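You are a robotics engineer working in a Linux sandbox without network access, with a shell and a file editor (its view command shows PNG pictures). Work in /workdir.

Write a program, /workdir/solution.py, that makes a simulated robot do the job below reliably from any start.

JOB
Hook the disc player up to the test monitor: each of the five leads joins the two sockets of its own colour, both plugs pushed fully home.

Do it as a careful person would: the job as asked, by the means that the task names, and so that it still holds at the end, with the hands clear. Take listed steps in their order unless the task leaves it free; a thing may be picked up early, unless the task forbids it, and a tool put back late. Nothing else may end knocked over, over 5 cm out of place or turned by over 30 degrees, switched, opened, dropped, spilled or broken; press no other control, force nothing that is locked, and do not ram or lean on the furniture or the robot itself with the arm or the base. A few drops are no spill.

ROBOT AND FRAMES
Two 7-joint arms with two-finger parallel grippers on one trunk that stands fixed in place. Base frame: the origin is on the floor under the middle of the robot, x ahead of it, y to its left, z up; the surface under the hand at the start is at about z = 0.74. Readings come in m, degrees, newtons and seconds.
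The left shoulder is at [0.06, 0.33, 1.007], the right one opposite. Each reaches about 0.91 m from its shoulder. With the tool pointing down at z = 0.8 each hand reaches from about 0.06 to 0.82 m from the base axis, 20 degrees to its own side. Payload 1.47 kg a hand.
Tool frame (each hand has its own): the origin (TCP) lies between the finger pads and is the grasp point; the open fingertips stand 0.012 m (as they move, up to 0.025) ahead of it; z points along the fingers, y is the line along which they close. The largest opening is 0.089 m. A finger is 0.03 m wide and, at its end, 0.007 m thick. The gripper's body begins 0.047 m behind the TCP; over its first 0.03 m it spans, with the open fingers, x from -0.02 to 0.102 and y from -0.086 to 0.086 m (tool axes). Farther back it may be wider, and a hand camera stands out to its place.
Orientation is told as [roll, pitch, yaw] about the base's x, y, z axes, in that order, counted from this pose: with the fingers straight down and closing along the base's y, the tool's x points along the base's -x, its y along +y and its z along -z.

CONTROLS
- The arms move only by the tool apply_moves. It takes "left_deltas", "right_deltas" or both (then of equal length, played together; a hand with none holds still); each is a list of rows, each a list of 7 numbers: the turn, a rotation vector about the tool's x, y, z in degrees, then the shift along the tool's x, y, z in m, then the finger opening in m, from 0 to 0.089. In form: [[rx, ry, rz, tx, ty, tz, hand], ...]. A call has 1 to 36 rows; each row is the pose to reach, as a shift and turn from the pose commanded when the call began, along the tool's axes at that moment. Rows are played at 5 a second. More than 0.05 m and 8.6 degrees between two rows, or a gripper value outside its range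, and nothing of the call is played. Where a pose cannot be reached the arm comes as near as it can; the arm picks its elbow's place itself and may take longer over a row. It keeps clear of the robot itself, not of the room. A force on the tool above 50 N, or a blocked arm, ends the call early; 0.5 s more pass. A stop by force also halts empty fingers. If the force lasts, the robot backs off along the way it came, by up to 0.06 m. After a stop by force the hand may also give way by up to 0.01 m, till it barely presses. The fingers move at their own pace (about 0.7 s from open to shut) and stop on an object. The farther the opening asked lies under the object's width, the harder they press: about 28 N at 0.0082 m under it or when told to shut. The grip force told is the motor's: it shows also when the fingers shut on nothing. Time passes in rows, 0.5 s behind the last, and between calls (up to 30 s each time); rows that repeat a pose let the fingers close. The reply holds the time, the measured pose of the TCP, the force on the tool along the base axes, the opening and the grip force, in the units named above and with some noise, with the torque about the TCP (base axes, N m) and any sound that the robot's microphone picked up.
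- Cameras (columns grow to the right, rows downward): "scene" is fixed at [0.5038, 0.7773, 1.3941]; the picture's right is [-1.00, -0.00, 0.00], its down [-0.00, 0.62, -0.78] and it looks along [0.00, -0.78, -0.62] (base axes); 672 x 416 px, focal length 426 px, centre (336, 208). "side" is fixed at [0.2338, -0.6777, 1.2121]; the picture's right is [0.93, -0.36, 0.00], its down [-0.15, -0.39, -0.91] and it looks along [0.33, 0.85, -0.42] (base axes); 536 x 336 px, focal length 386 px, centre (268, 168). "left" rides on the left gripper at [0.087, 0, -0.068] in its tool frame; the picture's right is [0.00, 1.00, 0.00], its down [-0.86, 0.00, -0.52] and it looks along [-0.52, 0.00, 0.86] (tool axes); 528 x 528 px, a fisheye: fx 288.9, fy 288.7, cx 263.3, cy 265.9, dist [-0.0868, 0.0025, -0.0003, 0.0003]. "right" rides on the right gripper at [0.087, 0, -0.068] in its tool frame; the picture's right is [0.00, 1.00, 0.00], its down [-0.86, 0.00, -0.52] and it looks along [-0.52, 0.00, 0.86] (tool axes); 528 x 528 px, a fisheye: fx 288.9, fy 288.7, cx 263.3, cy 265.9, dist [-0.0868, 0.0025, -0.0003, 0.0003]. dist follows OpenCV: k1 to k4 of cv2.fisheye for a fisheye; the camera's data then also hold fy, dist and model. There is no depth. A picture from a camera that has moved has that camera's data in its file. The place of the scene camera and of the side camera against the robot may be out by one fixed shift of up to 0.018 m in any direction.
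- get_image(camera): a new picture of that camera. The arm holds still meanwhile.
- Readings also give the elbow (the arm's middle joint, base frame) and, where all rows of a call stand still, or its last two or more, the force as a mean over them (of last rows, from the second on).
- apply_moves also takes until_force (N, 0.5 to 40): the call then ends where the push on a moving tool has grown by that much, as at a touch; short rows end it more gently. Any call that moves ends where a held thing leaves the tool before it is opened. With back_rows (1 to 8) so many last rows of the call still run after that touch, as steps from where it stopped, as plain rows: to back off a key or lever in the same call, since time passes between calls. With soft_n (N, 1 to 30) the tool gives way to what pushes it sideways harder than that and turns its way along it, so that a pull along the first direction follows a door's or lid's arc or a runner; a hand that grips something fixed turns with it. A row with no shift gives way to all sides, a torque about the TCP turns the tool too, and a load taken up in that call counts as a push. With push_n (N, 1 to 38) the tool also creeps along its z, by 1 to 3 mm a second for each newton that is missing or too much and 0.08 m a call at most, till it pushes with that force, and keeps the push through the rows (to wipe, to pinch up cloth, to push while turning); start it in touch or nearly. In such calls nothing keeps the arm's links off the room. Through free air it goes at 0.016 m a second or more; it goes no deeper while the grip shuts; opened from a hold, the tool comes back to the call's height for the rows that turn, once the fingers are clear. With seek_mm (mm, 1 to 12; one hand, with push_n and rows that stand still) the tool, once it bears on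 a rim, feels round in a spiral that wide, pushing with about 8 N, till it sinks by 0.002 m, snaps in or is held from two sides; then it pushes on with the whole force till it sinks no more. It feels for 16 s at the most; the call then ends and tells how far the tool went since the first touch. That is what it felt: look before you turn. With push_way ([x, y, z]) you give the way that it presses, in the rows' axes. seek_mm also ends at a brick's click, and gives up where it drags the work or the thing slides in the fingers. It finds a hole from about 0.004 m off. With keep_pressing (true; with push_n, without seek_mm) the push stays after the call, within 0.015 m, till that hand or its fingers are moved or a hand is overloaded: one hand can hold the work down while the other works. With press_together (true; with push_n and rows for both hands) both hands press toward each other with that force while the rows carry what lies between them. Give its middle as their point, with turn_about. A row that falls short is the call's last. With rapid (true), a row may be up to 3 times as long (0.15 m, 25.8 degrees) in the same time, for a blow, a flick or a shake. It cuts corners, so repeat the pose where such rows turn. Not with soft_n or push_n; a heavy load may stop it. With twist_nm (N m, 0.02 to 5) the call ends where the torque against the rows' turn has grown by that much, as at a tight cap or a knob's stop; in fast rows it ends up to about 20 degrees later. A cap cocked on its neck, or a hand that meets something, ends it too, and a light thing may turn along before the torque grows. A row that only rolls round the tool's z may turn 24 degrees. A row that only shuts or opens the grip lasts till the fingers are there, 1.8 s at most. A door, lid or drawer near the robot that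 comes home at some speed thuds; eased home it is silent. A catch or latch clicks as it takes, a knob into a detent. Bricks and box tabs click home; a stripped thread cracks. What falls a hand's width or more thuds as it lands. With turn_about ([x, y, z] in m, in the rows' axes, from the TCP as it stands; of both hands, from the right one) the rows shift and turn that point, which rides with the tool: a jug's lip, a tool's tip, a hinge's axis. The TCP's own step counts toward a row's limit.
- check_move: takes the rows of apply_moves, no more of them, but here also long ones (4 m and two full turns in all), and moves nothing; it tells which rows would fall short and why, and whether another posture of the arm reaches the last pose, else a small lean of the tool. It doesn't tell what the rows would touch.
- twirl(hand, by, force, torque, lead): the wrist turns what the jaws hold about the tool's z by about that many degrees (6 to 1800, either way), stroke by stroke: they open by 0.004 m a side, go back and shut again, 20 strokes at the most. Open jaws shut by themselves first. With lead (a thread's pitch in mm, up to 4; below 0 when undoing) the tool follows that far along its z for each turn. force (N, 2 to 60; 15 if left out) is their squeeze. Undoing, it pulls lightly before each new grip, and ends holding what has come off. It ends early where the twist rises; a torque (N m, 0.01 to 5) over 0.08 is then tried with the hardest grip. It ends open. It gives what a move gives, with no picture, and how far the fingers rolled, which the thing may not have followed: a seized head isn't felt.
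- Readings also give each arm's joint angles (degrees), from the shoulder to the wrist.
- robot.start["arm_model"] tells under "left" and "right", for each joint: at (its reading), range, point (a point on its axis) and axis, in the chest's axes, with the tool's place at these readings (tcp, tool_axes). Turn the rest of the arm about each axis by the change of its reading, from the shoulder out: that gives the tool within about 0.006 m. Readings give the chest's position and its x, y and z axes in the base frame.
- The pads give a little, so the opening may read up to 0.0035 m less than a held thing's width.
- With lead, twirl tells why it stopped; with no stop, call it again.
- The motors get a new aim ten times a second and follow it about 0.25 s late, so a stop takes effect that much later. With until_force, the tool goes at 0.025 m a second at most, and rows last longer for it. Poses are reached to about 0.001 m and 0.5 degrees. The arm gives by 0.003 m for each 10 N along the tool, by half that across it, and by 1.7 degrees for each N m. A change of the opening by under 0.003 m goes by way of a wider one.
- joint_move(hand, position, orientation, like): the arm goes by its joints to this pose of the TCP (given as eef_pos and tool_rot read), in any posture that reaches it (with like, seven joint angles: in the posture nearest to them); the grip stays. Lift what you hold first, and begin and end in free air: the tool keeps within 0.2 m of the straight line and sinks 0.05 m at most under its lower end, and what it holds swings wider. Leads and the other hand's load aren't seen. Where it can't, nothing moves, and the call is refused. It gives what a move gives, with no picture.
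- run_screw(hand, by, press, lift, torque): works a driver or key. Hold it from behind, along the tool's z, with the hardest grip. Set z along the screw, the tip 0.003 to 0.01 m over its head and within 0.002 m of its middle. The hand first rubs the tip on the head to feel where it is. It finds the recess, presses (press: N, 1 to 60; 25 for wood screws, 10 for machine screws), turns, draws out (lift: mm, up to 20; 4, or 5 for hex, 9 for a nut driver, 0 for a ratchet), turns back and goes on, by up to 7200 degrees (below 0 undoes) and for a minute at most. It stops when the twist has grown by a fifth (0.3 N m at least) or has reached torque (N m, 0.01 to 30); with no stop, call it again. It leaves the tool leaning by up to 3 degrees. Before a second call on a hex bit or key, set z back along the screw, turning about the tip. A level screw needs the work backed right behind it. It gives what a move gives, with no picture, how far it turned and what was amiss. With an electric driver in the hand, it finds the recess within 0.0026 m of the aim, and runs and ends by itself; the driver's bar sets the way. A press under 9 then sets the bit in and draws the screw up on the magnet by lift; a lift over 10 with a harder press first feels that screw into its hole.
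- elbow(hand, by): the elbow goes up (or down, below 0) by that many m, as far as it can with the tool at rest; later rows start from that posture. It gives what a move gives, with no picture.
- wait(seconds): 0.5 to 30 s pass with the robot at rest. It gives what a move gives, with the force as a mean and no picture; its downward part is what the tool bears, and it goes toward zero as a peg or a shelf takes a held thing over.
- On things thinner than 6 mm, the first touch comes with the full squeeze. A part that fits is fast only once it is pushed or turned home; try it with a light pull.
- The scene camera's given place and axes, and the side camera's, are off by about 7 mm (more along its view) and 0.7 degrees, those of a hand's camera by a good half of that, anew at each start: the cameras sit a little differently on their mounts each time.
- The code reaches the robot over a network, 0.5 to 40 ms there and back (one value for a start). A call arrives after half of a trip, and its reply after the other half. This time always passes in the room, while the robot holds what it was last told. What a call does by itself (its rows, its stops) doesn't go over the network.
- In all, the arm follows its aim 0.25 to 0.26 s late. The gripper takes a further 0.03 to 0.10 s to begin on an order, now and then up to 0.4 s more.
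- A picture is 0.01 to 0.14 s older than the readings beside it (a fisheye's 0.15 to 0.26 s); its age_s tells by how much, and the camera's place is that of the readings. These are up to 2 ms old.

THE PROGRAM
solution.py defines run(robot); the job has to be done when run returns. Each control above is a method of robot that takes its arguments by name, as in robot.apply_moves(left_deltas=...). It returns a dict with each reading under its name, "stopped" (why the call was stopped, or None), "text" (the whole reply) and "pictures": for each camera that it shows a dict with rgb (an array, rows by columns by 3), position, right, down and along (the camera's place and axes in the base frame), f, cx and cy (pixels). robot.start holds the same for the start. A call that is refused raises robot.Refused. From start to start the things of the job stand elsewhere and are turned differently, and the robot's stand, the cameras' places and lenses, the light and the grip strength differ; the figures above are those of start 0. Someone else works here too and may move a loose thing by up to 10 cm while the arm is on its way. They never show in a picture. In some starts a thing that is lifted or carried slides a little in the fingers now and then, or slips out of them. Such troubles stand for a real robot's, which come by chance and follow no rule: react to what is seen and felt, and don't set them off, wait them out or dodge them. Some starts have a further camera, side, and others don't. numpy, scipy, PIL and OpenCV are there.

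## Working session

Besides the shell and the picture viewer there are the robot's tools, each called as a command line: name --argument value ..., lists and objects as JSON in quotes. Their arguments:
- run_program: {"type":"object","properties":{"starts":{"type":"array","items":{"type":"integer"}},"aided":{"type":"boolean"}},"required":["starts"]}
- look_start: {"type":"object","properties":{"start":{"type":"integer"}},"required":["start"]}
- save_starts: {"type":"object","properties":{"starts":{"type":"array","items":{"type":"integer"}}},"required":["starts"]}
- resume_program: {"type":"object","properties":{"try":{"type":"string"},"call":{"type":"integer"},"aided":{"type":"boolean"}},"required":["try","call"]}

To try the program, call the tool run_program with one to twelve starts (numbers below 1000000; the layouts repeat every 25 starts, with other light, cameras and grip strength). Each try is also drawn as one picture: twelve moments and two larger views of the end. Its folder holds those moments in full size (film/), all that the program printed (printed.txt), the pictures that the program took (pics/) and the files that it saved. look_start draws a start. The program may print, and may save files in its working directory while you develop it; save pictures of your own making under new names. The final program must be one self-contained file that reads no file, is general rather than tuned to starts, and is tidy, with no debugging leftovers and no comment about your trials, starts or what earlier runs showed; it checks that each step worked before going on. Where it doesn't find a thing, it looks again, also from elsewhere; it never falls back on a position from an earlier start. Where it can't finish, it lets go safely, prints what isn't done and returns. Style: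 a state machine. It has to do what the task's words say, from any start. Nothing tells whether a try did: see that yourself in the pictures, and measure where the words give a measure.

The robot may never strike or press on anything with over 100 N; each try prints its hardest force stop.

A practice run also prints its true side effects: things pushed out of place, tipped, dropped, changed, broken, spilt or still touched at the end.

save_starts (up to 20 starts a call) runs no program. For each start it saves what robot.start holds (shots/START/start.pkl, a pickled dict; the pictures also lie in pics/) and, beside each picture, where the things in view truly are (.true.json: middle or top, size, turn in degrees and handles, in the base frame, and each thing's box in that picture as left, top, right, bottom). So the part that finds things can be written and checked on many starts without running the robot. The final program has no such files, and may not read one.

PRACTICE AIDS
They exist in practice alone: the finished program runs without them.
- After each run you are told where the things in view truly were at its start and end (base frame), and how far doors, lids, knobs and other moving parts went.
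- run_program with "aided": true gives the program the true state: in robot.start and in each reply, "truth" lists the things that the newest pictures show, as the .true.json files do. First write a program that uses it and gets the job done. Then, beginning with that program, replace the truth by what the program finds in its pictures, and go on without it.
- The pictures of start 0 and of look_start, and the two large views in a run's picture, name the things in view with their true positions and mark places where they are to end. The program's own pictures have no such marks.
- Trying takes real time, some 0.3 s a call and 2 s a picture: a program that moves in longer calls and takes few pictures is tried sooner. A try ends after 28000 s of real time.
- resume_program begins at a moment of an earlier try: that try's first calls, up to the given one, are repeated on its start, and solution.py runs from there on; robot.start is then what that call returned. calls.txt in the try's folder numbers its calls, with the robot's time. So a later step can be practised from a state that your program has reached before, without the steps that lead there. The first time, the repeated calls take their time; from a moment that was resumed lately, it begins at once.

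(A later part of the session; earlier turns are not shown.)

View /workdir/v/b.png

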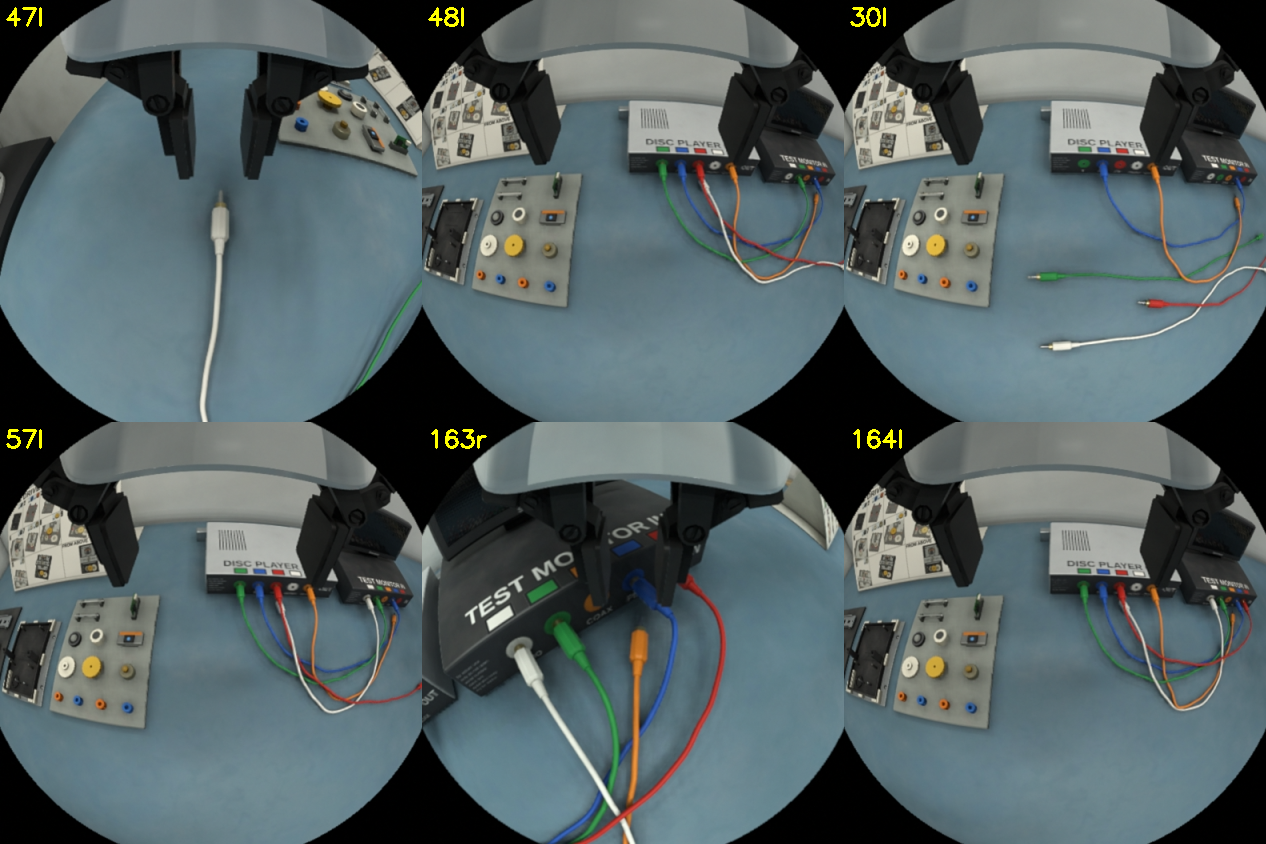

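View /workdir/v/a.png

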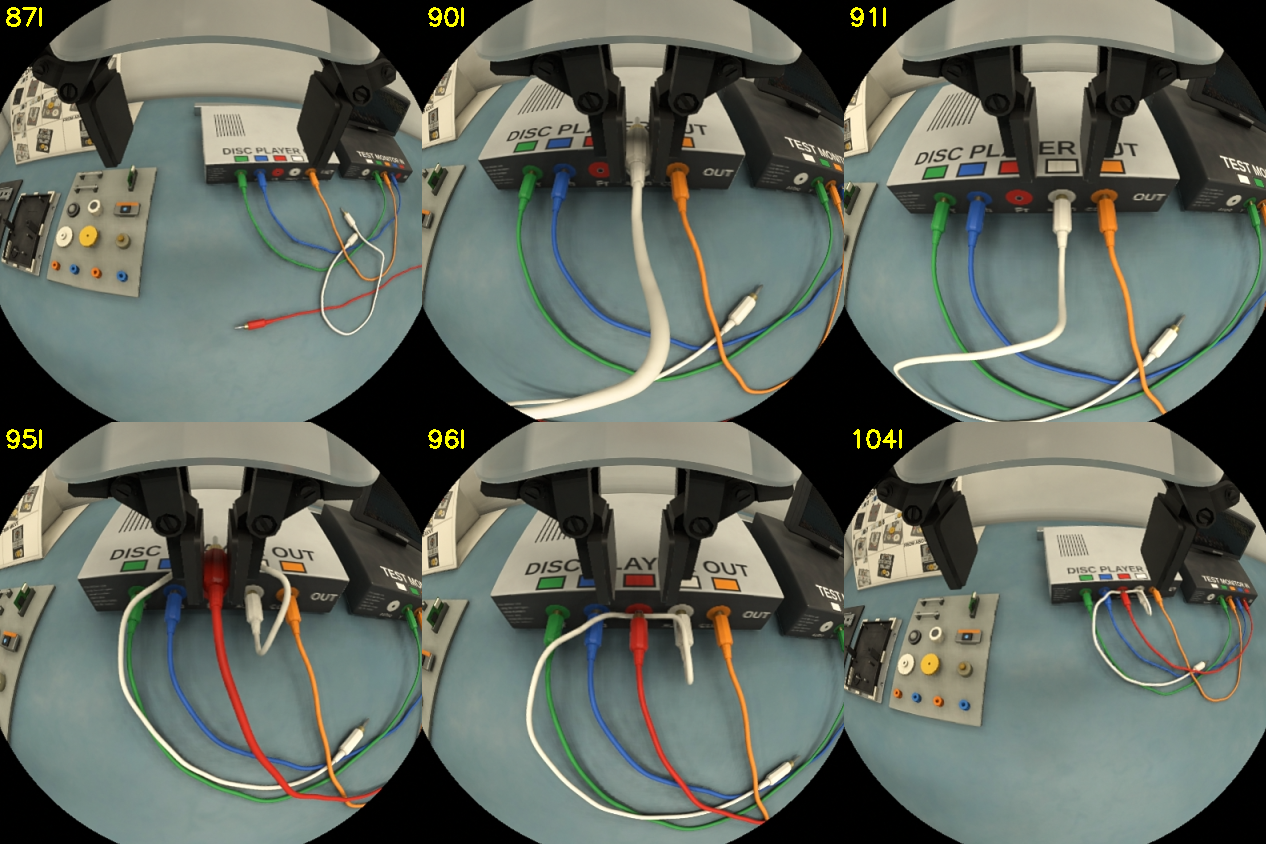

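```bash
cd /workdir && wc -l src/*.py && cat build.py && cat src/e_job.py
```

```text
  183 src/a_geometry.py
  486 src/b_vision.py
   92 src/c_rig.py
  351 src/d_plan.py
  603 src/e_job.py
 1715 total
import glob,sys,re
# build.py dev [extra.py] | final
src=''.join(open(f).read() for f in sorted(glob.glob('/workdir/src/*.py')))
if sys.argv[1]=='final':
    src=''.join(l for l in src.splitlines(True) if not l.rstrip().endswith('#DEV')).rstrip()+'\n'
else:
    src+='\n'+open('/workdir/devlog.py').read()+''.join(open(f).read() for f in sys.argv[2:])
compile(src,'solution.py','exec')
open('/workdir/solution.py','w').write(src); print(len(src.splitlines()),'lines')
# ---------------------------------------------------------------- the job

class State(Enum):
    READY_ARMS = "ready_arms"
    FIND_UNITS = "find_units"
    CALIBRATE = "calibrate"
    PLAN = "plan"
    TAKE_PLUG = "take_plug"
    TAKE_CABLE = "take_cable"
    CARRY = "carry"
    INSERT = "insert"
    RELEASE = "release"
    LAY_DOWN = "lay_down"
    TIP_UNIT = "tip_unit"
    RESEAT = "reseat"
    CHECK = "check"
    DONE = "done"


class Job:
    """Each state is a method that does its piece of work and gives the next state."""
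    MOST_STATES = 300
    MOST_STEPS_A_LEAD = 14
    MOST_RESEATS = 3
    SURE_PLUG = 0.75  # the score of a plug that needs no second look
    ENTERED = 0.004  # a pin this deep has found its hole
    HOME_WITHIN = 0.003
    TRAVEL_HEIGHT = 0.10  # of the TCP over the bench
    LIGHT_GRIP = 0.0115
    RELEASE_OPENING = 0.023
    SNAG_FORCE = 5  # N: a carried lead that pulls this hard is caught

    # Where a hand may swing round in free air: x, and y to its own side.
    READY_POSTS = ((0.44, 0.30), (0.42, 0.40), (0.48, 0.24))
    # Where the hands look for the units: their y, left and right.
    SEARCH_POSTS = ((0.26, -0.08), (0.38, 0.04), (0.12, -0.22), (0.48, -0.36))
    # Where a hand looks at its unit from, to calibrate: back, outward, up; yaw, lean, roll.
    CALIBRATION_POSTS = ((0.20, 0.0, 0.20, 0, 0, 0), (0.14, 0.01, 0.08, 10, 15, 20), (0.12, 0.0, 0.07, 0, 25, 0),
                         (0.10, 0.02, 0.06, 40, 0, 0), (0.09, 0.0, 0.04, 0, 0, 0))
    # Where the hands look at the bench from: back and outward from the units' middle, height; yaw.
    LOOKOUTS = ((0.18, 0.25, 0.26, 0), (0.10, 0.36, 0.22, 25), (0.28, 0.17, 0.20, 0))

    def __init__(self, robot):
        self.robot, self.rig = robot, Rig(robot)
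        self.units = {}
        self.rig.dev_units = self.units  #DEV
        self.bench = BENCH_GUESS
        self.chart = self.step = None
        self.held_middle = self.held_axis = None  # in the tool's frame
        self.attempts = []  # colour and place of each grip since a plug last went home
        self.phantoms = []  # colour and place of what proved to be no plug
        self.proud = {}  # for a hand and a colour, how far that plug was last seen to stand out
        self.steps_taken = Counter()
        self.reseats = Counter()
        self.rounds = Counter()

    def run(self):
        state = State.READY_ARMS
        for _ in range(self.MOST_STATES):
            if state is State.DONE:
                break
            self.rounds[state] += 1
            log("STATE", state.name)  #DEV
            try:
                state = getattr(self, state.value)()
            except self.robot.Refused as refusal:
                print(f"A call was refused: {refusal}")
                self.let_go()
                state = State.PLAN if self.chart else State.FIND_UNITS
        self.let_go()
        self.report()

    # ------------------------------------------------------------ helpers

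    @property
    def middle(self):
        return np.mean([unit.centre for unit in self.units.values()], axis=0)

    @property
    def open_leads(self):
        return [colour for colour in COLOURS if any(colour not in unit.plugged for unit in self.units.values())]

    def lookout(self, hand, index=0):
        back, outward, height, yaw = self.LOOKOUTS[index]
        at = np.r_[self.middle[:2] + [-back, SIDE[hand] * outward], self.bench + height]
        return Pose(at, SIDE[hand] * yaw)

    def way(self, hand, goal):
        """Waypoints to a pose: up, out from beside the units, across, and in again."""
        now = self.rig.pose(hand)
        height = self.bench + self.TRAVEL_HEIGHT
        front = min((unit.centre[0] for unit in self.units.values()), default=0.7) - 0.03
        ends = [pose.at_height(max(pose.at[2], height)) for pose in (now, goal)]
        gates = [pose.shifted([min(front - pose.at[0], 0), 0, 0]) for pose in ends]
        points = [now]
        for pose in (ends[0], *gates, ends[1], goal):
            if norm(pose.at - points[-1].at) > 0.004 or norm(pose.angles - points[-1].angles) > 1 or pose is goal:
                points.append(pose)
        return points[1:]

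    def travel(self, goals, hold=2):
        """Take empty hands to these poses, and a hand that would be in the way aside."""
        for hand in goals:
            if OTHER[hand] not in goals:
                self.make_room(hand, goals[hand].at[1])
        for _ in range(2):
            if self.rig.move_both({hand: self.way(hand, goal) for hand, goal in goals.items()}, hold=hold):
                break

    def make_room(self, hand, y):
        other = OTHER[hand]
        pose = self.rig.pose(other)
        lacking = 0.3 - SIDE[hand] * (y - pose.at[1])
        if lacking > 0.02 and self.rig.asked[other] > 0:
            self.rig.move(other, *self.way(other, pose.shifted([0, SIDE[other] * lacking, 0])))

    def rise(self, hand, by=0.065, hold=0):
        """Draw the fingers straight back."""
        self.rig.shift(hand, -by * self.rig.pose(hand).axes[:, 2], step=0.02, hold=hold)

    def let_go(self):
        """Put down what the hands hold and take them up, clear of everything."""
        with suppress(self.robot.Refused):
            for hand in HANDS:
                if self.rig.asked[hand] == 0:
                    pose = self.rig.pose(hand)
                    self.rig.move(hand, pose.at_height(self.bench + FINGER_TIP), step=0.005, until_force=5)
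                    self.rig.grip(hand, self.RELEASE_OPENING)
                    self.rise(hand)
            if self.units:
                self.travel({hand: self.lookout(hand) for hand in HANDS})

    def report(self):
        if len(self.units) < 2:
            print("Not done: the player and the monitor were not found.")
            return
        faults = [(colour, "monitor" if unit.has_screen else "player")
                  for colour in COLOURS for hand, unit in self.units.items()
                  if colour not in unit.plugged or self.proud[hand, colour] > self.HOME_WITHIN]
        for colour, name in faults:
            print(f"Not done: the {colour} lead is not home in the {name}.")
        if not faults:
            print("All five leads are home at both ends.")

    def locate(self, view, unit, ignore=None):
        """Find the unit in this picture, also if it has been moved."""
        if track_unit(view, unit, ignore=ignore):
            return True
        found = search_unit(view, unit.centre, (0.11, 0.11), unit.colours)
        if found:
            found.plugged = unit.plugged
            if track_unit(view, found, ignore=ignore):
                log("unit moved", unit.centre, found.centre)  #DEV
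                unit.centre, unit.yaw = found.centre, found.yaw
                return True
        log("unit not located")  #DEV
        return False

    def chart_around(self, view, at, reach=0.13):
        return BenchMap([view], self.units.values(), self.bench, at - reach, at + reach)

    def believable(self, plug):
        """A doubtful plug counts only where a hand can go and look at it, and until that has shown none."""
        return ((plug.score > self.SURE_PLUG or all(unit.distance(plug.at) > 0.05 for unit in self.units.values()))
                and not any(colour == plug.colour and norm(at - plug.at) < 0.02 for colour, at in self.phantoms))

    def holds_plug(self, hand):
        return 0.0112 < self.rig.opening(hand) < 0.0146

    def holds_cable(self, hand):
        return 0.001 < self.rig.opening(hand) < 0.0095

    def give_up_grip(self):
        """Open the fingers where they are and draw them back."""
        hand = self.step.hand
        if self.rig.asked[hand] == 0:
            self.rig.grip(hand, 0.02)
        self.rise(hand)
        return State.PLAN

    def descend(self, hand, pose):
        """Bring the open fingers down to a pose, or onto a cable just over it.  False if more is in the way."""
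        rig, place = self.rig, pose.to_base(FINGERTIPS)
        above = np.r_[place[:2], max(place[2], self.bench + SHALLOW) + 0.001]
        if not (rig.move(hand, pose.shifted(0.04 * UP), step=0.02) and rig.is_at(hand, pose.shifted(0.04 * UP))
                and rig.aim(hand, FINGERTIPS, place + 0.02 * UP, step=0.005, until_force=6)
                and rig.aim(hand, FINGERTIPS, above, step=0.004, until_force=6)):
            return False
        rig.aim(hand, FINGERTIPS, place, step=0.003, hold=2)
        if rig.force(hand)[2] > 3:
            rig.shift(hand, 0.0003 * rig.force(hand)[2] * UP)
        return True

    def seat_in_fingers(self, hand):
        """Press the loosely held plug onto the bench, so that it lies level and deep in the fingers."""
        rig = self.rig
        rig.grip(hand, self.LIGHT_GRIP)
        rig.shift(hand, -0.0075 * UP, step=0.0025, hold=3)
        log("NOTE level %.1f F%.0f" % ((rig.pose(hand).to_base(FINGERTIPS)[2] - self.bench) * 1000, rig.force(hand)[2]))  #DEV
        rig.shift(hand, 0.0003 * max(rig.force(hand)[2] - 3, 0) * UP)

    def note_grip(self, pose, middle):
        """Remember how a plug lies in the fingers."""
        self.held_middle = pose.to_tool(middle) * [1, 0, 1]
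        self.held_axis = heading(pose.yaw) @ pose.axes

    @property
    def pin(self):
        return self.held_middle + PIN_TIP * self.held_axis

    def before_socket(self, gap):
        return self.step.unit.socket(self.step.colour) - gap * self.step.unit.inward

    def facing(self, gap, up=0.0):
        """The pose with the held plug's pin this far before its socket."""
        step = self.step
        pose = Pose(np.zeros(3), tool_yaw(step.hand, step.unit.yaw), step.lean, step.roll)
        return pose.placed(self.pin, self.before_socket(gap) + up * UP)

    def pin_depth(self):
        return (self.rig.pose(self.step.hand).to_base(self.pin) - self.before_socket(0)) @ self.step.unit.inward

    def held_outline(self, view):
        middle, axis = view.tool.to_base(self.held_middle), view.tool.axes @ self.held_axis
        return view.outline(plug_rings(middle, axis, ((-0.03, 0.009), (0.03, 0.009))))

    def shows_held_plug(self, view):
        """Whether the back of the plug shows between the fingers, in its colour."""
        line = view.tool.to_base(self.held_middle + np.outer(np.linspace(-0.03, -0.015, 8), self.held_axis))
        return view.sample(cv2.dilate(view.paint[self.step.colour], np.ones((7, 7))), line).mean() > 0.5

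    def enter_hole(self):
        """Push the pin in twice, too gently to slide the unit, and last feel round for the hole.

        False if it stays out.
        """
        rig, hand, unit = self.rig, self.step.hand, self.step.unit
        for force, feel in ((6, False), (10 if unit.has_screen else 6, False), (5, True)):
            if feel:
                pose = rig.pose(hand)
                rig.play({hand: [pose] * 3}, push_n=7, push_way=(unit.inward @ pose.axes).tolist(), seek_mm=5)
                log("NOTE sought", (rig.pose(hand).to_base(self.pin) - self.before_socket(0)) @ self.step.unit.frame.T * 1000)  #DEV
            if self.pin_depth() < self.ENTERED:
                self.ease_off()
                rig.shift(hand, (PIN_LENGTH - 0.001 - self.pin_depth()) * unit.inward, step=0.001, until_force=force)
            log("pushed", (rig.pose(hand).to_base(self.pin) - self.before_socket(0)) @ self.step.unit.frame.T * 1000)  #DEV
            if self.pin_depth() >= self.ENTERED or not self.holds_plug(hand):
                return self.holds_plug(hand)
        return False

    def push(self, length, bearing):
        """Push the plug on, bearing down on it with at least so many newtons, which keeps the unit from sliding."""
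        hand = self.step.hand
        lacking = np.clip(bearing - self.rig.force(hand)[2], 0, 8)
        self.rig.shift(hand, length * self.step.unit.inward - 0.0003 * lacking * UP, step=0.001)

    def push_home(self, travel, bearing):
        """Push on to the snap and a little more.  False if none comes within this travel, or with a firm push."""
        rig, hand, inward = self.rig, self.step.hand, self.step.unit.inward
        start = rig.pose(hand).at
        for least in (bearing, 7, 7, 9, 9, 9):
            if rig.snapped or (rig.pose(hand).at - start) @ inward > travel or rig.force(hand) @ inward < -22:
                break
            self.push(0.004, least)
        if rig.snapped:
            self.push(0.0025, 0)
        log("home", (rig.pose(hand).at - start) @ inward, rig.force(hand))  #DEV
        return rig.snapped

    def holds_fast(self):
        """Whether the plug withstands a light pull."""
        rig, hand, inward = self.rig, self.step.hand, self.step.unit.inward
        start = rig.pose(hand).at
        for _ in range(8):
            rig.shift(hand, -0.002 * inward, step=0.001)
            log("NOTE no snap", rig.force(hand))  #DEV
            if rig.snapped or rig.force(hand) @ inward > 3:
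                return True
            if (start - rig.pose(hand).at) @ inward > 0.002:
                break
        return False

    def ease_off(self):
        """Take the push off the plug."""
        hand, inward = self.step.hand, self.step.unit.inward
        force = self.rig.force(hand) @ inward
        if force < -2:
            self.rig.shift(hand, 0.00025 * force * inward)

    def back_out(self, then):
        """Take the plug away from the panel."""
        step = self.step
        self.rig.move(step.hand, self.rig.pose(step.hand).shifted(-0.02 * step.unit.inward), self.facing(0.03, 0.05),
                      step=0.02)
        step.tries += 1
        return then if self.holds_plug(step.hand) else self.give_up_grip()

    def bring(self, goal, force):
        """Take what the hand holds to just over a pose on the bench.  False if the lead pulls with that force."""
        hand = self.step.hand
        now = self.rig.pose(hand)
        height = max(now.at[2], self.bench + 0.055)
        return self.rig.move(hand, now.at_height(height), goal.at_height(height), step=0.02, until_force=force)

    def grip_seated(self, hand, colour):
        """Look where the unit stands now, and grip a plug that is in it.  False if that fails."""
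        rig, unit = self.rig, self.units[hand]
        lean, roll = posture_for(hand, unit, colour)
        middle = plug_pose(hand, Plug(colour, np.zeros(3), 0), -PLUG_RADIUS, lean).to_tool(np.zeros(3))
< truncated lines 326-341 >
...ives those in doubt."""
        unit = self.units[hand]
        if not self.locate(view, unit):
            return list(colours)
        doubts = []
        for colour in colours:
            proud = fit_seated_plug(view, unit, colour)
            if socket_is_empty(view, unit, colour):
                unit.plugged.discard(colour)
                self.proud.pop((hand, colour), None)
            elif proud is None:
                doubts.append(colour)
            else:
                unit.plugged.add(colour)
                self.proud[hand, colour] = proud
        return doubts

    def reseat_or(self, state):
        """Go and push a plug again that stands out, if there is one."""
        for (hand, colour), proud in self.proud.items():
            if proud > self.HOME_WITHIN and self.reseats[hand, colour] < self.MOST_RESEATS:
                unit = self.units[hand]
                self.step = Step(colour, hand, unit.seat(colour), unit.yaw, unit)
                return State.RESEAT
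        return state

    # ------------------------------------------------------------ states

    def ready_arms(self):
        """Bring each arm, high over the bench, into a posture in which it can turn the hand right round."""
        for hand in HANDS:
            for x, y in self.READY_POSTS:
                if self.rig.take_posture(hand, [x, SIDE[hand] * y, self.bench + 0.34]):
                    break
        return State.FIND_UNITS

    def find_units(self):
        """Look along the bench until two rows of sockets are found."""
        if self.rounds[State.FIND_UNITS] > 4:
            return State.DONE
        self.units.clear()
        found = []
        for ys in self.SEARCH_POSTS:
            self.travel({hand: Pose(np.array([0.55, y, self.bench + 0.22]), 0, 22) for hand, y in zip(HANDS, ys)})
            for hand, y in zip(HANDS, ys):
                view = self.rig.look(hand)
                for aside in (0.0, 0.13, -0.13):
                    unit = search_unit(view, np.array([0.71, y + aside, self.bench + SOCKET_HEIGHT]), (0.12, 0.08))
                    if unit and all(norm(unit.centre - other.centre) > 0.2 for other in found):
                        found.append(unit)
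                    if len(found) == 2:
                        self.units.update(zip(HANDS, sorted(found, key=lambda unit: -unit.centre[1])))
                        return State.CALIBRATE
        return State.FIND_UNITS

    def calibrate(self):
        """Fit each hand camera's mount on its unit's sockets, and tell the monitor by its dark top."""
        views = {hand: [] for hand in HANDS}
        for back, outward, up, yaw, lean, roll in self.CALIBRATION_POSTS:
            self.rig.move_both({hand: [Pose(unit.centre + [-back, SIDE[hand] * outward, up], SIDE[hand] * yaw, lean,
                                            SIDE[hand] * roll)] for hand, unit in self.units.items()}, hold=2)
            for hand in HANDS:
                views[hand].append(self.rig.look(hand))
        if not all(fit_mount(views[hand], unit) is not None and read_row(views[hand], unit)
                   for hand, unit in self.units.items()):
            return State.FIND_UNITS
        height = self.middle[2]
        mounts = {hand: fit_mount(views[hand], unit, height) for hand, unit in self.units.items()}
        if any(mount is None for mount in mounts.values()):
            return State.FIND_UNITS
        self.rig.mount, self.bench = mounts, height - SOCKET_HEIGHT

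        def brightness(hand):
            unit, view = self.units[hand], views[hand][0]
            top = laid_out(patch(range(45, 80, 10), range(-40, 41, 10)), unit.centre + CASE[2][1] * UP, unit.yaw)
            return np.median(view.sample(view.tones[2], top))

        self.units[min(HANDS, key=brightness)].has_screen = True
        log("units", [(u.centre.round(4), round(u.yaw, 1), u.has_screen) for u in self.units.values()])  #DEV
        return State.PLAN

    def plan(self):
        """Map the bench, from more places if a plug is missing, and choose the next step."""
        colours = [colour for colour in self.open_leads if self.steps_taken[colour] < self.MOST_STEPS_A_LEAD]
        if not colours:
            return State.CHECK
        views = []
        self.rig.asked = dict.fromkeys(HANDS, WIDE_OPEN)
        for index in range(len(self.LOOKOUTS)):
            self.travel({hand: self.lookout(hand, index) for hand in HANDS})
            for hand in HANDS:
                if index == 0:
                    self.rig.ease_arm(hand)
                views.append(self.rig.look(hand))
                if index == 0 and len(self.units[hand].plugged) < 2:  # more plugs hide the sockets from here
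                    self.locate(views[-1], self.units[hand])
            self.chart = BenchMap(views, self.units.values(), self.bench,
                                  self.middle - [0.45, 0.56, 0], self.middle + [0.14, 0.56, 0])
            plugs, missing = {}, 0
            for colour in colours:
                count = sum(colour not in unit.plugged for unit in self.units.values())
                plugs[colour] = list(filter(self.believable, self.chart.find_plugs(colour)))[:count]
                missing += count - sum(plug.score > self.SURE_PLUG for plug in plugs[colour])
            log("plugs", [(c[0], p.at[:2].round(3).tolist(), p.yaw, round(p.score, 2)) for c in plugs for p in plugs[c]], "missing", missing)  #DEV
            if not missing:
                break
        self.step = Planner(self.chart, self.units, plugs, self.attempts).next_step()
        if self.step is None:
            return State.CHECK
        log("STEP", self.step.colour, self.step.hand, self.step.at, self.step.yaw, self.step.lean, self.step.roll, "" if self.step.hold is Hold.BODY else "cable" + self.step.hold.name, self.step.to and ("Plug array", self.step.to.at[:2].round(3).tolist(), round(self.step.to.yaw), "score"))  #DEV
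        self.attempts.append((self.step.colour, self.step.at))
        self.steps_taken[self.step.colour] += 1
        return State.TAKE_CABLE if self.step.hold in (Hold.CABLE, Hold.BUNDLE) else State.TAKE_PLUG

    def take_plug(self):
        """Look at the plug from close by, come down round it and grip it."""
        step, rig, hand = self.step, self.rig, self.step.hand
        self.make_room(hand, step.unit.seat(step.colour)[1] if step.unit else step.to.at[1])
        rig.asked[hand] = 0.025
        for _ in range(3):
            self.travel({hand: grip_pose(hand, step.at, step.yaw, self.bench, step.lean).shifted(0.065 * UP)})
            view = rig.look(hand)
            chart = self.chart_around(view, step.at)
            plugs = chart.find_plugs(step.colour)
            if not plugs:
                log("NOTE phantom")  #DEV
                self.phantoms.append((step.colour, step.at))
                return State.PLAN
            plug = refine_plug(view, min(plugs, key=lambda plug: norm(plug.at - step.at)))
            log("refined", plug.at, plug.yaw, plug.score, "by", plug.at - step.at)  #DEV
            in_place = norm(plug.at - step.at) < 0.015 and abs(wrap(plug.yaw - step.yaw)) < 15
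            step.at, step.yaw = plug.at, plug.yaw
            grip = choose_grip(chart, plug, hand, self.units.values(), step.lean, step.hold, (0.002, -0.001))
            if in_place or grip is None:
                break
        if grip is None:
            self.attempts.append((step.colour, step.at))
            return self.give_up_grip()
        rig.asked[hand], pose = grip
        log("room", (grip[0], float(round(pose.to_base(FINGERTIPS)[2] - self.bench, 4)), float(pose.roll)))  #DEV
        if not self.descend(hand, pose):
            return self.give_up_grip()
        if step.hold is not Hold.PIN:
            self.seat_in_fingers(hand)
        rig.grip(hand, 0.0)
        if not (self.holds_cable(hand) if step.hold is Hold.PIN else self.holds_plug(hand)):
            return self.give_up_grip()
        step.taken_at = rig.pose(hand)
        self.note_grip(step.taken_at, plug.at)
        return State.CARRY if step.unit else State.LAY_DOWN

    def take_cable(self):
        """Pinch the cable at the planned spot."""
        step, rig, hand = self.step, self.rig, self.step.hand
        self.make_room(hand, step.to.at[1])
        rig.asked[hand] = PINCH_OPENING
        self.travel({hand: grip_pose(hand, step.at, step.yaw, self.bench).shifted(0.065 * UP)})
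        chart = self.chart_around(rig.look(hand), step.at, 0.06)
        spots = [(at, step.yaw + wrap(2 * (yaw - step.yaw)) / 2) for at, yaw in cable_spots(chart, step.colour, step.at)]
        spots = [(at, yaw) for at, yaw in spots if norm(at - step.at) < 0.025
                 and can_pinch(chart, step.colour, hand, at, yaw, self.units.values(), step.hold)]
        if not spots or not self.descend(hand, grip_pose(hand, *spots[0], self.bench, height=0.0)):
            return self.give_up_grip()
        rig.grip(hand, 0.0)
        return State.LAY_DOWN if self.holds_cable(hand) else self.give_up_grip()

    def lay_down(self):
        """Put the held plug or cable on the planned place, or back where it was taken."""
        step, rig, hand = self.step, self.rig, self.step.hand
        goal = step.to or step.taken_at
        arrived = self.bring(goal, 3 if step.under_unit else self.SNAG_FORCE)
        if self.holds_plug(hand) or self.holds_cable(hand):
            if not arrived and step.under_unit:
                return State.TIP_UNIT
            rig.move(hand, rig.pose(hand).at_height(goal.at[2]), step=0.005, until_force=4)
        return self.give_up_grip()

    def tip_unit(self):
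        """Tip a unit's front up by a plug that is in it, while the other hand draws the caught lead out."""
        step, rig, hand = self.step, self.rig, OTHER[self.step.hand]
        unit = self.units[hand]
        slack = (step.at - step.to.at) * [1, 1, 0]
        slack *= 0.015 / norm(slack)
        rig.shift(step.hand, slack)
        if self.grip_seated(hand, min(unit.plugged, key=lambda colour: norm(unit.socket(colour) - unit.centre))):
            seat = rig.pose(hand)
            for lift, inward in ((0.034, 0.009), (0.046, 0.014)):  # round the rear feet
                rig.move(hand, seat.shifted(lift * UP + inward * unit.inward), step=0.002, hold=2)
                log("NOTE lifted", rig.force(hand))  #DEV
                rig.look(hand); rig.look(step.hand)  #DEV
                if self.bring(step.to, 3):
                    break
                rig.shift(step.hand, slack)
            rig.move(hand, seat.shifted(0.012 * UP + 0.003 * unit.inward), step=0.002)
            rig.move(hand, seat, step=0.001)
        rig.grip(hand, self.RELEASE_OPENING)
        self.rise(hand)
        step.to, step.under_unit = rig.pose(step.hand).at_height(step.to.at[2]), False
        return State.LAY_DOWN

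    def carry(self):
        """Bring the plug over its socket, and look where the unit stands now."""
        step, rig, hand = self.step, self.rig, self.step.hand
        now = rig.pose(hand)
        lifted = now.shifted(0.05 * UP - 0.012 * heading(now.yaw))
        way = [] if step.tries else [now.shifted(0.015 * UP), lifted, self.facing(0.07, 0.06)]
        for gap, up in ((0.015, 0.07), (0.0, 0.10), (0.022, 0.055), (0.015, 0.07)):
            arrived = rig.move(hand, *way, self.facing(gap, up), step=0.025, hold=2, until_force=self.SNAG_FORCE)
            if not self.holds_plug(hand):
                return self.give_up_grip()
            view, before, way = rig.look(hand), step.unit.centre, []
            if not arrived or not self.shows_held_plug(view):
                break
            if self.locate(view, step.unit, self.held_outline(view)) and norm(step.unit.centre - before) < 0.01:
                log("unit", step.unit.centre, step.unit.yaw, "by", step.unit.centre - before)  #DEV
                return State.INSERT
        return State.LAY_DOWN

    def insert(self):
        """Line the pin up with the hole, feel it go in, and push until the plug snaps home.

        A plug that misses lies askew in the fingers, so it is laid on a free place to be taken anew.
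        """
        step, rig, hand = self.step, self.rig, self.step.hand
        rig.snapped = False
        rig.move(hand, self.facing(0.018, 0.025), step=0.02)
        if not (rig.move(hand, self.facing(0.014), step=0.005, until_force=8) and rig.is_at(hand, self.facing(0.014))):
            return self.back_out(State.LAY_DOWN if step.tries else State.CARRY)
        for gap in (0.0105, 0.007):
            rig.aim(hand, self.pin, self.before_socket(gap), step=0.004)
        log("aimed", (rig.pose(hand).to_base(self.pin) - self.before_socket(0)) @ self.step.unit.frame.T * 1000)  #DEV
        if self.enter_hole() and (self.push_home(PIN_LENGTH + 0.004 - self.pin_depth(), 0) or self.holds_fast()):
            return State.RELEASE
        rest = resting_place(self.chart, End(step.colour, hand, step.at), self.units.values())
        step.to = rest and plug_pose(hand, rest, self.bench, step.lean)
        return self.back_out(State.LAY_DOWN)

    def release(self):
        """Let go, and see whether the plug sits home.  One that wasn't heard to snap gets another push."""
        step, rig, hand = self.step, self.rig, self.step.hand
        self.ease_off()
        rig.grip(hand, self.RELEASE_OPENING)
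        self.rise(hand, hold=2)
        step.unit.plugged.add(step.colour)
        self.attempts.clear()
        self.proud[hand, step.colour] = 0.0
        self.inspect(rig.look(hand), hand, [step.colour])
        if step.colour in step.unit.plugged and not (rig.snapped or self.reseats[hand, step.colour]):
            return State.RESEAT
        return self.reseat_or(State.PLAN)

    def reseat(self):
        """Grip a plug that stands out of its socket, and push it home."""
        hand, colour = self.step.hand, self.step.colour
        self.reseats[hand, colour] += 1
        self.rig.snapped = False
        if self.grip_seated(hand, colour):
            self.push_home(max(self.proud[hand, colour], 0) + 0.005, 5)
        return State.RELEASE

    def check(self):
        """Look at every plug in its socket, from a second place where the first leaves a doubt."""
        before = self.open_leads
        doubts = dict.fromkeys(HANDS, COLOURS)
        self.rig.asked = dict.fromkeys(HANDS, WIDE_OPEN)
        for back, up in ((0.03, 0.085), (0.06, 0.11)):
            self.travel({hand: Pose(unit.centre - back * unit.inward + up * UP) for hand, unit in self.units.items()})
            doubts = {hand: colours and self.inspect(self.rig.look(hand), hand, colours)
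                      for hand, colours in doubts.items()}
            if not any(doubts.values()):
                break
        self.attempts.clear()
        self.phantoms.clear()
        again = self.open_leads != before or (self.open_leads and self.rounds[State.CHECK] < 4)
        return self.reseat_or(State.PLAN if again else State.DONE)


def run(robot):
    Job(robot).run()
```

```bash
cd /workdir && cat src/d_plan.py
```

```text
# ---------------------------------------------------------------- planning

SHOULDER = np.array([0.06, 0.33, 1.007])
TOOL_LENGTH = 0.2467
ARM_REACH = 0.695
YAW_RANGE = (-22, 185)  # of the left hand; the right one's is its mirror image
POSTURES = ((0, 0), (0, 10), (8, 10), (12, 15), (15, 20), (20, 22))  # lean and roll, to reach farther

GRIP_SETBACK = 0.005  # the fingers' middle behind the plug's
PIN_SETBACK = -0.031  # the same, where the fingers hold nothing but the pin
DEEP, SHALLOW = 0.0012, 0.0046  # fingertips over the bench: down to it, or clear of a cable on it
# Ways to take a plug by its body, the best first: opening, and a roll to keep the knuckles off a unit.
GRIPS = ((0.025, 0), (0.021, 0), (0.018, 0), (0.018, 14), (0.018, -14))
PIN_OPENING = 0.009
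PINCH_OPENING = 0.016
STIFF_LENGTH = 0.09  # pinched this near, the cable carries its plug along in any direction


class Hold(Enum):
    """What the fingers take a lead by."""
    BODY = "the plug's body"
    PIN = "the plug's pin"
    COVERED = "the plug's body, pushing aside the cables over it"
    CABLE = "the cable"
    BUNDLE = "the cable, with any other that runs beside it"


@dataclass
class End:
    """A loose end of a lead, the hand that is to plug it in, and its plug if that is in sight."""
    colour: str
    hand: str
    at: np.ndarray
    plug: Plug = None


@dataclass
class Step:
    """One piece of work: a plug goes into a unit, or a plug or a spot of its cable goes to another place."""
    colour: str
    hand: str
    at: np.ndarray
    yaw: float
    unit: Unit = None
    lean: float = 0.0
    roll: float = 0.0
    to: Pose = None
    hold: Hold = Hold.BODY
    under_unit: bool = False  # the lead runs under the other hand's unit
    taken_at: Pose = None
    tries: int = 0


def tool_yaw(hand, yaw):
    return wrap(yaw, 85 * SIDE[hand])


def reachable(hand, pose, spare=0.0):
    flange = pose.at - TOOL_LENGTH * pose.axes[:, 2]
    return (norm(flange - SHOULDER * [1, SIDE[hand], 1]) <= ARM_REACH + spare
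            and YAW_RANGE[0] <= SIDE[hand] * pose.yaw <= YAW_RANGE[1])


def posture_for(hand, unit, colour):
    """The least lean and roll with which the hand reaches this socket."""
    seat = unit.seat(colour)
    toward = np.sign(seat[1] - SHOULDER[1] * SIDE[hand])
    for lean, roll in POSTURES:
        pose = Pose(seat, 0.0, lean, roll * toward)
        if reachable(hand, pose.shifted(-0.02 * pose.axes[:, 2])):
            break
    return lean, roll * toward


def grip_pose(hand, at, yaw, bench, lean=0.0, height=DEEP, roll=0.0):
    """The pose with the fingertips on both sides of this place, at a height over the bench."""
    pose = Pose(np.zeros(3), tool_yaw(hand, yaw), lean, roll)
    return pose.placed(FINGERTIPS, np.r_[at[:2], bench + height + FINGER_HALF_WIDTH * np.sin(np.radians(lean))])


def plug_pose(hand, plug, bench, lean=0.0, height=DEEP, roll=0.0, hold=Hold.BODY):
    """The pose in which the hand takes this plug, or lays it down."""
    setback = PIN_SETBACK if hold is Hold.PIN else GRIP_SETBACK
    return grip_pose(hand, plug.at - setback * plug.axis, plug.yaw, bench, lean, height, roll)


def clears_units(pose, opening, units, margin=0.004):
    """Whether fingers, gripper body and camera keep off the units."""
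    half = opening / 2
    fingers = [[x, sign * (half + y), z] for y, z in ((0.007, FINGER_TIP), (0.013, 0.01), (0.018, -0.015),
                                                      (0.021, -0.022), (0.025, -0.033), (0.034, -0.041))
               for x in (-FINGER_HALF_WIDTH, 0, FINGER_HALF_WIDTH) for sign in (1, -1)]
    body = [[x, y, z] for x, y in ((-0.03, -0.086), (-0.03, 0), (-0.03, 0.086), (0.03, -0.086), (0.03, 0.086),
                                   (0.06, -0.04), (0.06, 0.04), (0.105, -0.02), (0.105, 0.02))
            for z in (-0.047, -0.1, -0.16)]
    points = pose.to_base(fingers + body)
    return all(unit.distance(points).min() > margin for unit in units)


def finger_zones(inner, outer, along):
    """The strips on both sides of a plug or a cable that the fingers sweep as they come down and shut."""
    across = np.arange(inner * 1000, outer * 1000 + 0.1, 1.5)
    return patch(along, np.r_[across, -across])


def possible_grips(plug, hand, units, bench, lean, hold=Hold.BODY):
    """The grips that the units and the arm's reach allow, each an opening and a pose."""
    for opening, roll in [(PIN_OPENING, 0)] if hold is Hold.PIN else GRIPS:
        pose = plug_pose(hand, plug, bench, lean, DEEP if hold is Hold.PIN else SHALLOW, roll, hold)
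        if not (lean and roll) and reachable(hand, pose, 0.015) and clears_units(pose, opening, units):
            yield opening, pose


def choose_grip(chart, plug, hand, units, lean, hold, margins):
    """The opening and the pose with which this plug can be taken among the other leads, or None."""
    aside = np.abs((chart.points - plug.at) @ heading(plug.yaw + 90)) > 0.013
    others = chart.others(plug.colour) | (chart.mask[plug.colour] & aside)
    thick = chart.distance_to(chart.distance_to(~others) > 0.0042) < 0.0065
    overhead = chart.overhead & (hold is not Hold.COVERED)
    grips = list(possible_grips(plug, hand, units, chart.bench, lean, hold))

    def cover(image, points, at):
        return chart.sample(image, laid_out(points, at, plug.yaw)).mean()

    if hold is Hold.BODY and cover(others, patch(range(-18, 7, 2), (-3, 0, 3)), plug.at) > 0.08:
        return None
    for margin, obstacles, (opening, pose) in product(margins, (others, thick), grips):
        inner = 0.0 if hold is Hold.PIN else 0.008
        zones = finger_zones(inner, opening / 2 + FINGER_THICKNESS + margin, range(-16, 17, 2))
        if cover((others if pose.roll else obstacles) | overhead, zones, pose.to_base(FINGERTIPS)) < 0.01:
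            return opening, pose
    return None


def cable_spots(chart, colour, near):
    """Places on a cable, each with the cable's yaw there, the nearest to a place first."""
    mask = chart.lead(colour, near)
    cells = chart.points[mask & (chart.distance_to(chart.distance_to(~mask) > 0.0042) > 0.016)]
    spots, left = [], np.ones(len(cells), bool)
    for i in np.argsort(np.linalg.norm(cells - near, axis=1)):
        if left[i]:
            apart = np.linalg.norm(cells - cells[i], axis=1)
            left &= apart > 0.008
            piece = cells[apart < 0.014]
            _, spread, axes = np.linalg.svd(piece - piece.mean(0), full_matrices=False)
            if len(piece) > 30 and np.ptp(piece @ axes[0]) > 0.022 and spread[1] < 0.35 * spread[0]:
                spots.append((piece.mean(0), yaw_of(axes[0] * np.sign(axes[0] @ (near - cells[i])))))
    return spots


def can_pinch(chart, colour, hand, at, yaw, units, hold):
    pose = grip_pose(hand, at, yaw, chart.bench)
    inner = 0.009 if hold is Hold.BUNDLE else 0.0
    zones = finger_zones(inner, PINCH_OPENING / 2 + FINGER_THICKNESS + 0.002, range(-17, 18, 2))
    return (reachable(hand, pose, 0.015) and clears_units(pose, PINCH_OPENING, units)
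            and chart.sample(chart.others(colour) | chart.overhead, laid_out(zones, at, yaw)).mean() < 0.01)


def resting_place(chart, end, units):
    """A free place near an end of a lead, and a yaw, in which its plug is easy to take."""
    colour, hand = end.colour, end.hand
    seats = [unit.seat(colour) for unit in units if colour in unit.plugged]
    cable = chart.points[chart.lead(colour, end.at)]
    far_end = seats[0] if seats else cable[np.argmax(np.linalg.norm(cable - end.at, axis=1))]
    span = (0.25, 0.41) if seats else (min(norm(end.at - far_end), 0.42) - 0.04, 1.0)
    root = far_end - [0.1, 0, 0] if seats else cable.mean(0)
    stays = chart.mask[colour] & (np.linalg.norm(chart.points - end.at, axis=-1) > 0.18)
    room = np.minimum(chart.distance_to(chart.others(colour) | chart.overhead | stays | ~chart.seen),
                      chart.distance_to(chart.bulky) - 0.01)
    best = None
    for at in chart.points[::10, ::10].reshape(-1, 3):
        if not (0.03 < norm(at - end.at) < 0.25 and at[0] > 0.33 and span[0] < norm(at - far_end) < span[1]):
            continue
        yaw = SIDE[hand] * np.clip(SIDE[hand] * tool_yaw(hand, yaw_of(at - root)), 25, 140)
        if min(unit.distance(at) for unit in units) < 0.06 or not reachable(hand, Pose(at, yaw)):
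            continue
        free = chart.sample(room, laid_out(patch((-30, -15, 0, 15, 30), (0,)), at, yaw)).min()
        worth = min(free, 0.03) - 0.08 * norm(at - end.at)
        if best is None or worth > best[0]:
            best = worth, Plug(colour, np.r_[at[:2], chart.bench + PLUG_RADIUS], float(yaw))


class Planner:
    """Chooses the next step from the map of the bench."""
    MARGINS = (-0.003,)  # the map from afar shows things a little too wide

    def __init__(self, chart, units, plugs, attempts):
        self.chart, self.units, self.attempts = chart, units, attempts
        self.ends = [end for colour in plugs for end in self.loose_ends(colour, plugs[colour])]

    def next_step(self):
        """First free what the units corner, then plug in what covers nothing, then see to the rest."""
        ends = sorted((end for end in self.ends if not any(map(self.caught, self.partners(end)))), key=self.rank)

        def hindered():
            return (end for end in ends if not self.plug_in(end))

        choices = chain((self.free(end) for end in ends if self.cornered(end)),
                        (self.plug_in(end) for end in ends if not self.would_cover(end)),
                        (self.free(end) for end in hindered()),
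                        (self.relay(other, Hold.BODY) for end in hindered() for other in self.neighbours(end)),
                        (self.plug_in(end) for end in sorted(ends, key=self.would_cover)),
                        (self.drag(end, Hold.BUNDLE) for end in ends if not self.caught(end)))
        return next(filter(None, choices), None)

    def cable(self, colour, near=None):
        return self.chart.points[self.chart.lead(colour, near)]

    def loose_ends(self, colour, plugs):
        """The ends of a lead that aren't plugged in, each given to the hand on its side."""
        hands = [hand for hand in HANDS if colour not in self.units[hand].plugged]
        plugs, cable = sorted(plugs, key=lambda plug: -plug.at[1]), self.cable(colour)
        if not len(cable):
            return []
        if len(hands) == 2 and len(plugs) == 1:
            plugs.insert(int(plugs[0].at[1] > cable[:, 1].mean()), None)
        return [End(colour, hand, plug.at if plug else cable[np.argmax(SIDE[hand] * cable[:, 1])], plug)
                for hand, plug in zip(hands, plugs + [None, None])]

    def partners(self, end):
        """The other end of this lead, if that is loose too."""
        return [other for other in self.ends if other.colour == end.colour and other is not end]

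    def neighbours(self, end):
        """The loose ends that lie right beside this one."""
        return [other for other in self.ends if other is not end and norm(other.at - end.at) < 0.035]

    def rank(self, end):
        """A begun lead comes first, then the one nearest to the units, at the end that drags the other less."""
        spans = [norm(self.units[end.hand].seat(end.colour) - other.at) for other in self.partners(end)]
        return len(spans), -self.cable(end.colour)[:, 0].mean(), spans

    def would_cover(self, end):
        """How many loose plugs this end's cable would lie over, once plugged in.  One near the unit counts more."""
        unit, count = self.units[end.hand], 0
        for other in self.ends:
            ahead, aside, _ = (other.at - unit.socket(end.colour)) @ unit.frame.T
            if other.hand == end.hand and other is not end and ahead > -0.24:
                count += (SIDE[end.hand] * aside < 0.045 + 0.3 * min(ahead + 0.1, 0)) * (5 if ahead > -0.11 else 1)
        return count

    def caught(self, end):
        """Whether the lead may be caught behind a foot: it goes under the unit, and ends beside it or won't come."""
        unit = self.units[end.hand]
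        return ((end.plug is None or (end.at - unit.centre) @ unit.inward > 0
                 or self.attempts_at(end.colour, end.at) >= 2)
                and unit.distance(self.cable(end.colour, end.at)).min() < 0.006)

    def cornered(self, end):
        """Whether a unit, or the arm's reach, keeps the hand from this plug."""
        unit = self.units[end.hand]
        lean, _ = posture_for(end.hand, unit, end.colour)
        return self.caught(end) or (end.plug and not any(
            possible_grips(end.plug, end.hand, self.units.values(), self.chart.bench, lean)))

    def attempts_at(self, colour, place):
        return sum(name == colour and norm(at - place) < 0.02 for name, at in self.attempts)

    def can_take(self, end, hand, lean=0.0, hold=Hold.BODY):
        most_attempts = 2 if hold is Hold.BODY else 4
        return (end.plug and self.attempts_at(end.colour, end.at) < most_attempts and not self.caught(end)
                and choose_grip(self.chart, end.plug, hand, self.units.values(), lean, hold, self.MARGINS))

    def plug_in(self, end):
        unit = self.units[end.hand]
        lean, roll = posture_for(end.hand, unit, end.colour)
        if self.can_take(end, end.hand, lean):
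            return Step(end.colour, end.hand, end.at, end.plug.yaw, unit, lean, roll)
        return None

    def free(self, end):
        """A step that brings this end into the open."""
        if self.caught(end):
            return self.draw_out(end)
        return (self.relay(end, Hold.BODY) or self.fetch(end) or self.relay(end, Hold.PIN)
                or self.relay(end, Hold.COVERED) or self.drag(end, Hold.CABLE))

    def relay(self, end, hold):
        """Have either hand take the plug and lay it at a resting place."""
        hands = [hand for hand in (end.hand, OTHER[end.hand]) if self.can_take(end, hand, hold=hold)]
        rest = hands and resting_place(self.chart, end, self.units.values())
        for hand in hands if rest else []:
            plug = Plug(end.colour, rest.at, rest.yaw if hand == end.hand else 0.0)
            to = plug_pose(hand, plug, self.chart.bench, height=SHALLOW, hold=hold)
            if reachable(hand, to):
                return Step(end.colour, hand, end.at, end.plug.yaw, to=to, hold=hold)
        return None

    def pinches(self, end, hands, hold=Hold.CABLE):
        """Ways to pinch the lead, the nearest to this end first: hand, place, yaw, and whether that faces away."""
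        units = self.units.values()
        for at, yaw in cable_spots(self.chart, end.colour, end.at):
            if not self.attempts_at(end.colour, at) and all(span > 0.16 for span in self.spans(end.colour, at)):
                for hand, turn in product(hands, (0, 180)):
                    if can_pinch(self.chart, end.colour, hand, at, yaw + turn, units, hold):
                        yield hand, at, yaw + turn, turn

    def spans(self, colour, place):
        """How far a place is from the end of this lead that is plugged in, if one is."""
        return [norm(unit.seat(colour) - place) for unit in self.units.values() if colour in unit.plugged]

    def can_lay(self, hand, pose):
        return (reachable(hand, pose) and pose.at[0] > 0.3 and clears_units(pose, 0.02, self.units.values())
                and self.chart.sample(self.chart.distance_to(self.chart.bulky), [pose.at], 1.0)[0] > 0.03)

    def fetch(self, end):
        """Pinch the cable close behind the plug, and lay the plug at a resting place."""
        rest = resting_place(self.chart, end, self.units.values())
        for hand, at, yaw, turn in self.pinches(end, (end.hand, OTHER[end.hand])) if rest else []:
            tail = norm(at - end.at)
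            if tail > STIFF_LENGTH:
                break
            to = grip_pose(hand, rest.at - tail * rest.axis, rest.yaw + turn, self.chart.bench)
            if self.can_lay(hand, to) and abs(to.yaw - tool_yaw(hand, yaw)) < 120:
                return Step(end.colour, hand, at, yaw, to=to, hold=Hold.CABLE)
        return None

    def pull(self, end, hand, at, yaw, lengths, slants):
        """Where a hand that holds the lead at a place can take it: away from this end, and from the units."""
        tail = norm(at - end.at)
        for length, slant in product(lengths, slants):
            way = (at - end.at) * [1, 1, 0] / tail - slant * self.units[end.hand].inward
            place = at + length * way / norm(way)
            to = grip_pose(hand, place, yaw, self.chart.bench)
            if (norm(place - end.at) > tail + 0.04 and self.can_lay(hand, to)
                    and all(span + tail < CABLE_LENGTH for span in self.spans(end.colour, place))):
                return to
        return None

    def drag(self, end, hold):
        """Pinch the cable farther along, and draw this end after it."""
        for hand, at, yaw, _ in self.pinches(end, (end.hand, OTHER[end.hand]), hold):
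            to = self.pull(end, hand, at, yaw, (0.14, 0.11, 0.08), (1.15, 0.5, 0.0, -0.4))
            if to:
                return Step(end.colour, hand, at, yaw, to=to, hold=hold)
        return None

    def draw_out(self, end):
        """Have the far hand draw a caught lead out, once the unit has a plug in it to be tipped up by."""
        hand = OTHER[end.hand]
        if not self.units[end.hand].plugged:
            others = [other for other in self.ends if other.hand == end.hand and other is not end]
            return next(filter(None, map(self.plug_in, sorted(others, key=self.would_cover))), None)
        holds = [(other.at, other.plug.yaw, Hold.BODY) for other in self.partners(end) if self.can_take(other, hand)]
        holds += [(at, yaw, Hold.CABLE) for _, at, yaw, _ in self.pinches(end, [hand])][::-1]
        for at, yaw, hold in holds:
            to = self.pull(end, hand, at, yaw, (0.36, 0.30, 0.24, 0.18), (0.35, 0.7, 1.15))
            if to:
                return Step(end.colour, hand, at, yaw, to=to, hold=hold, under_unit=True)
        return None
```

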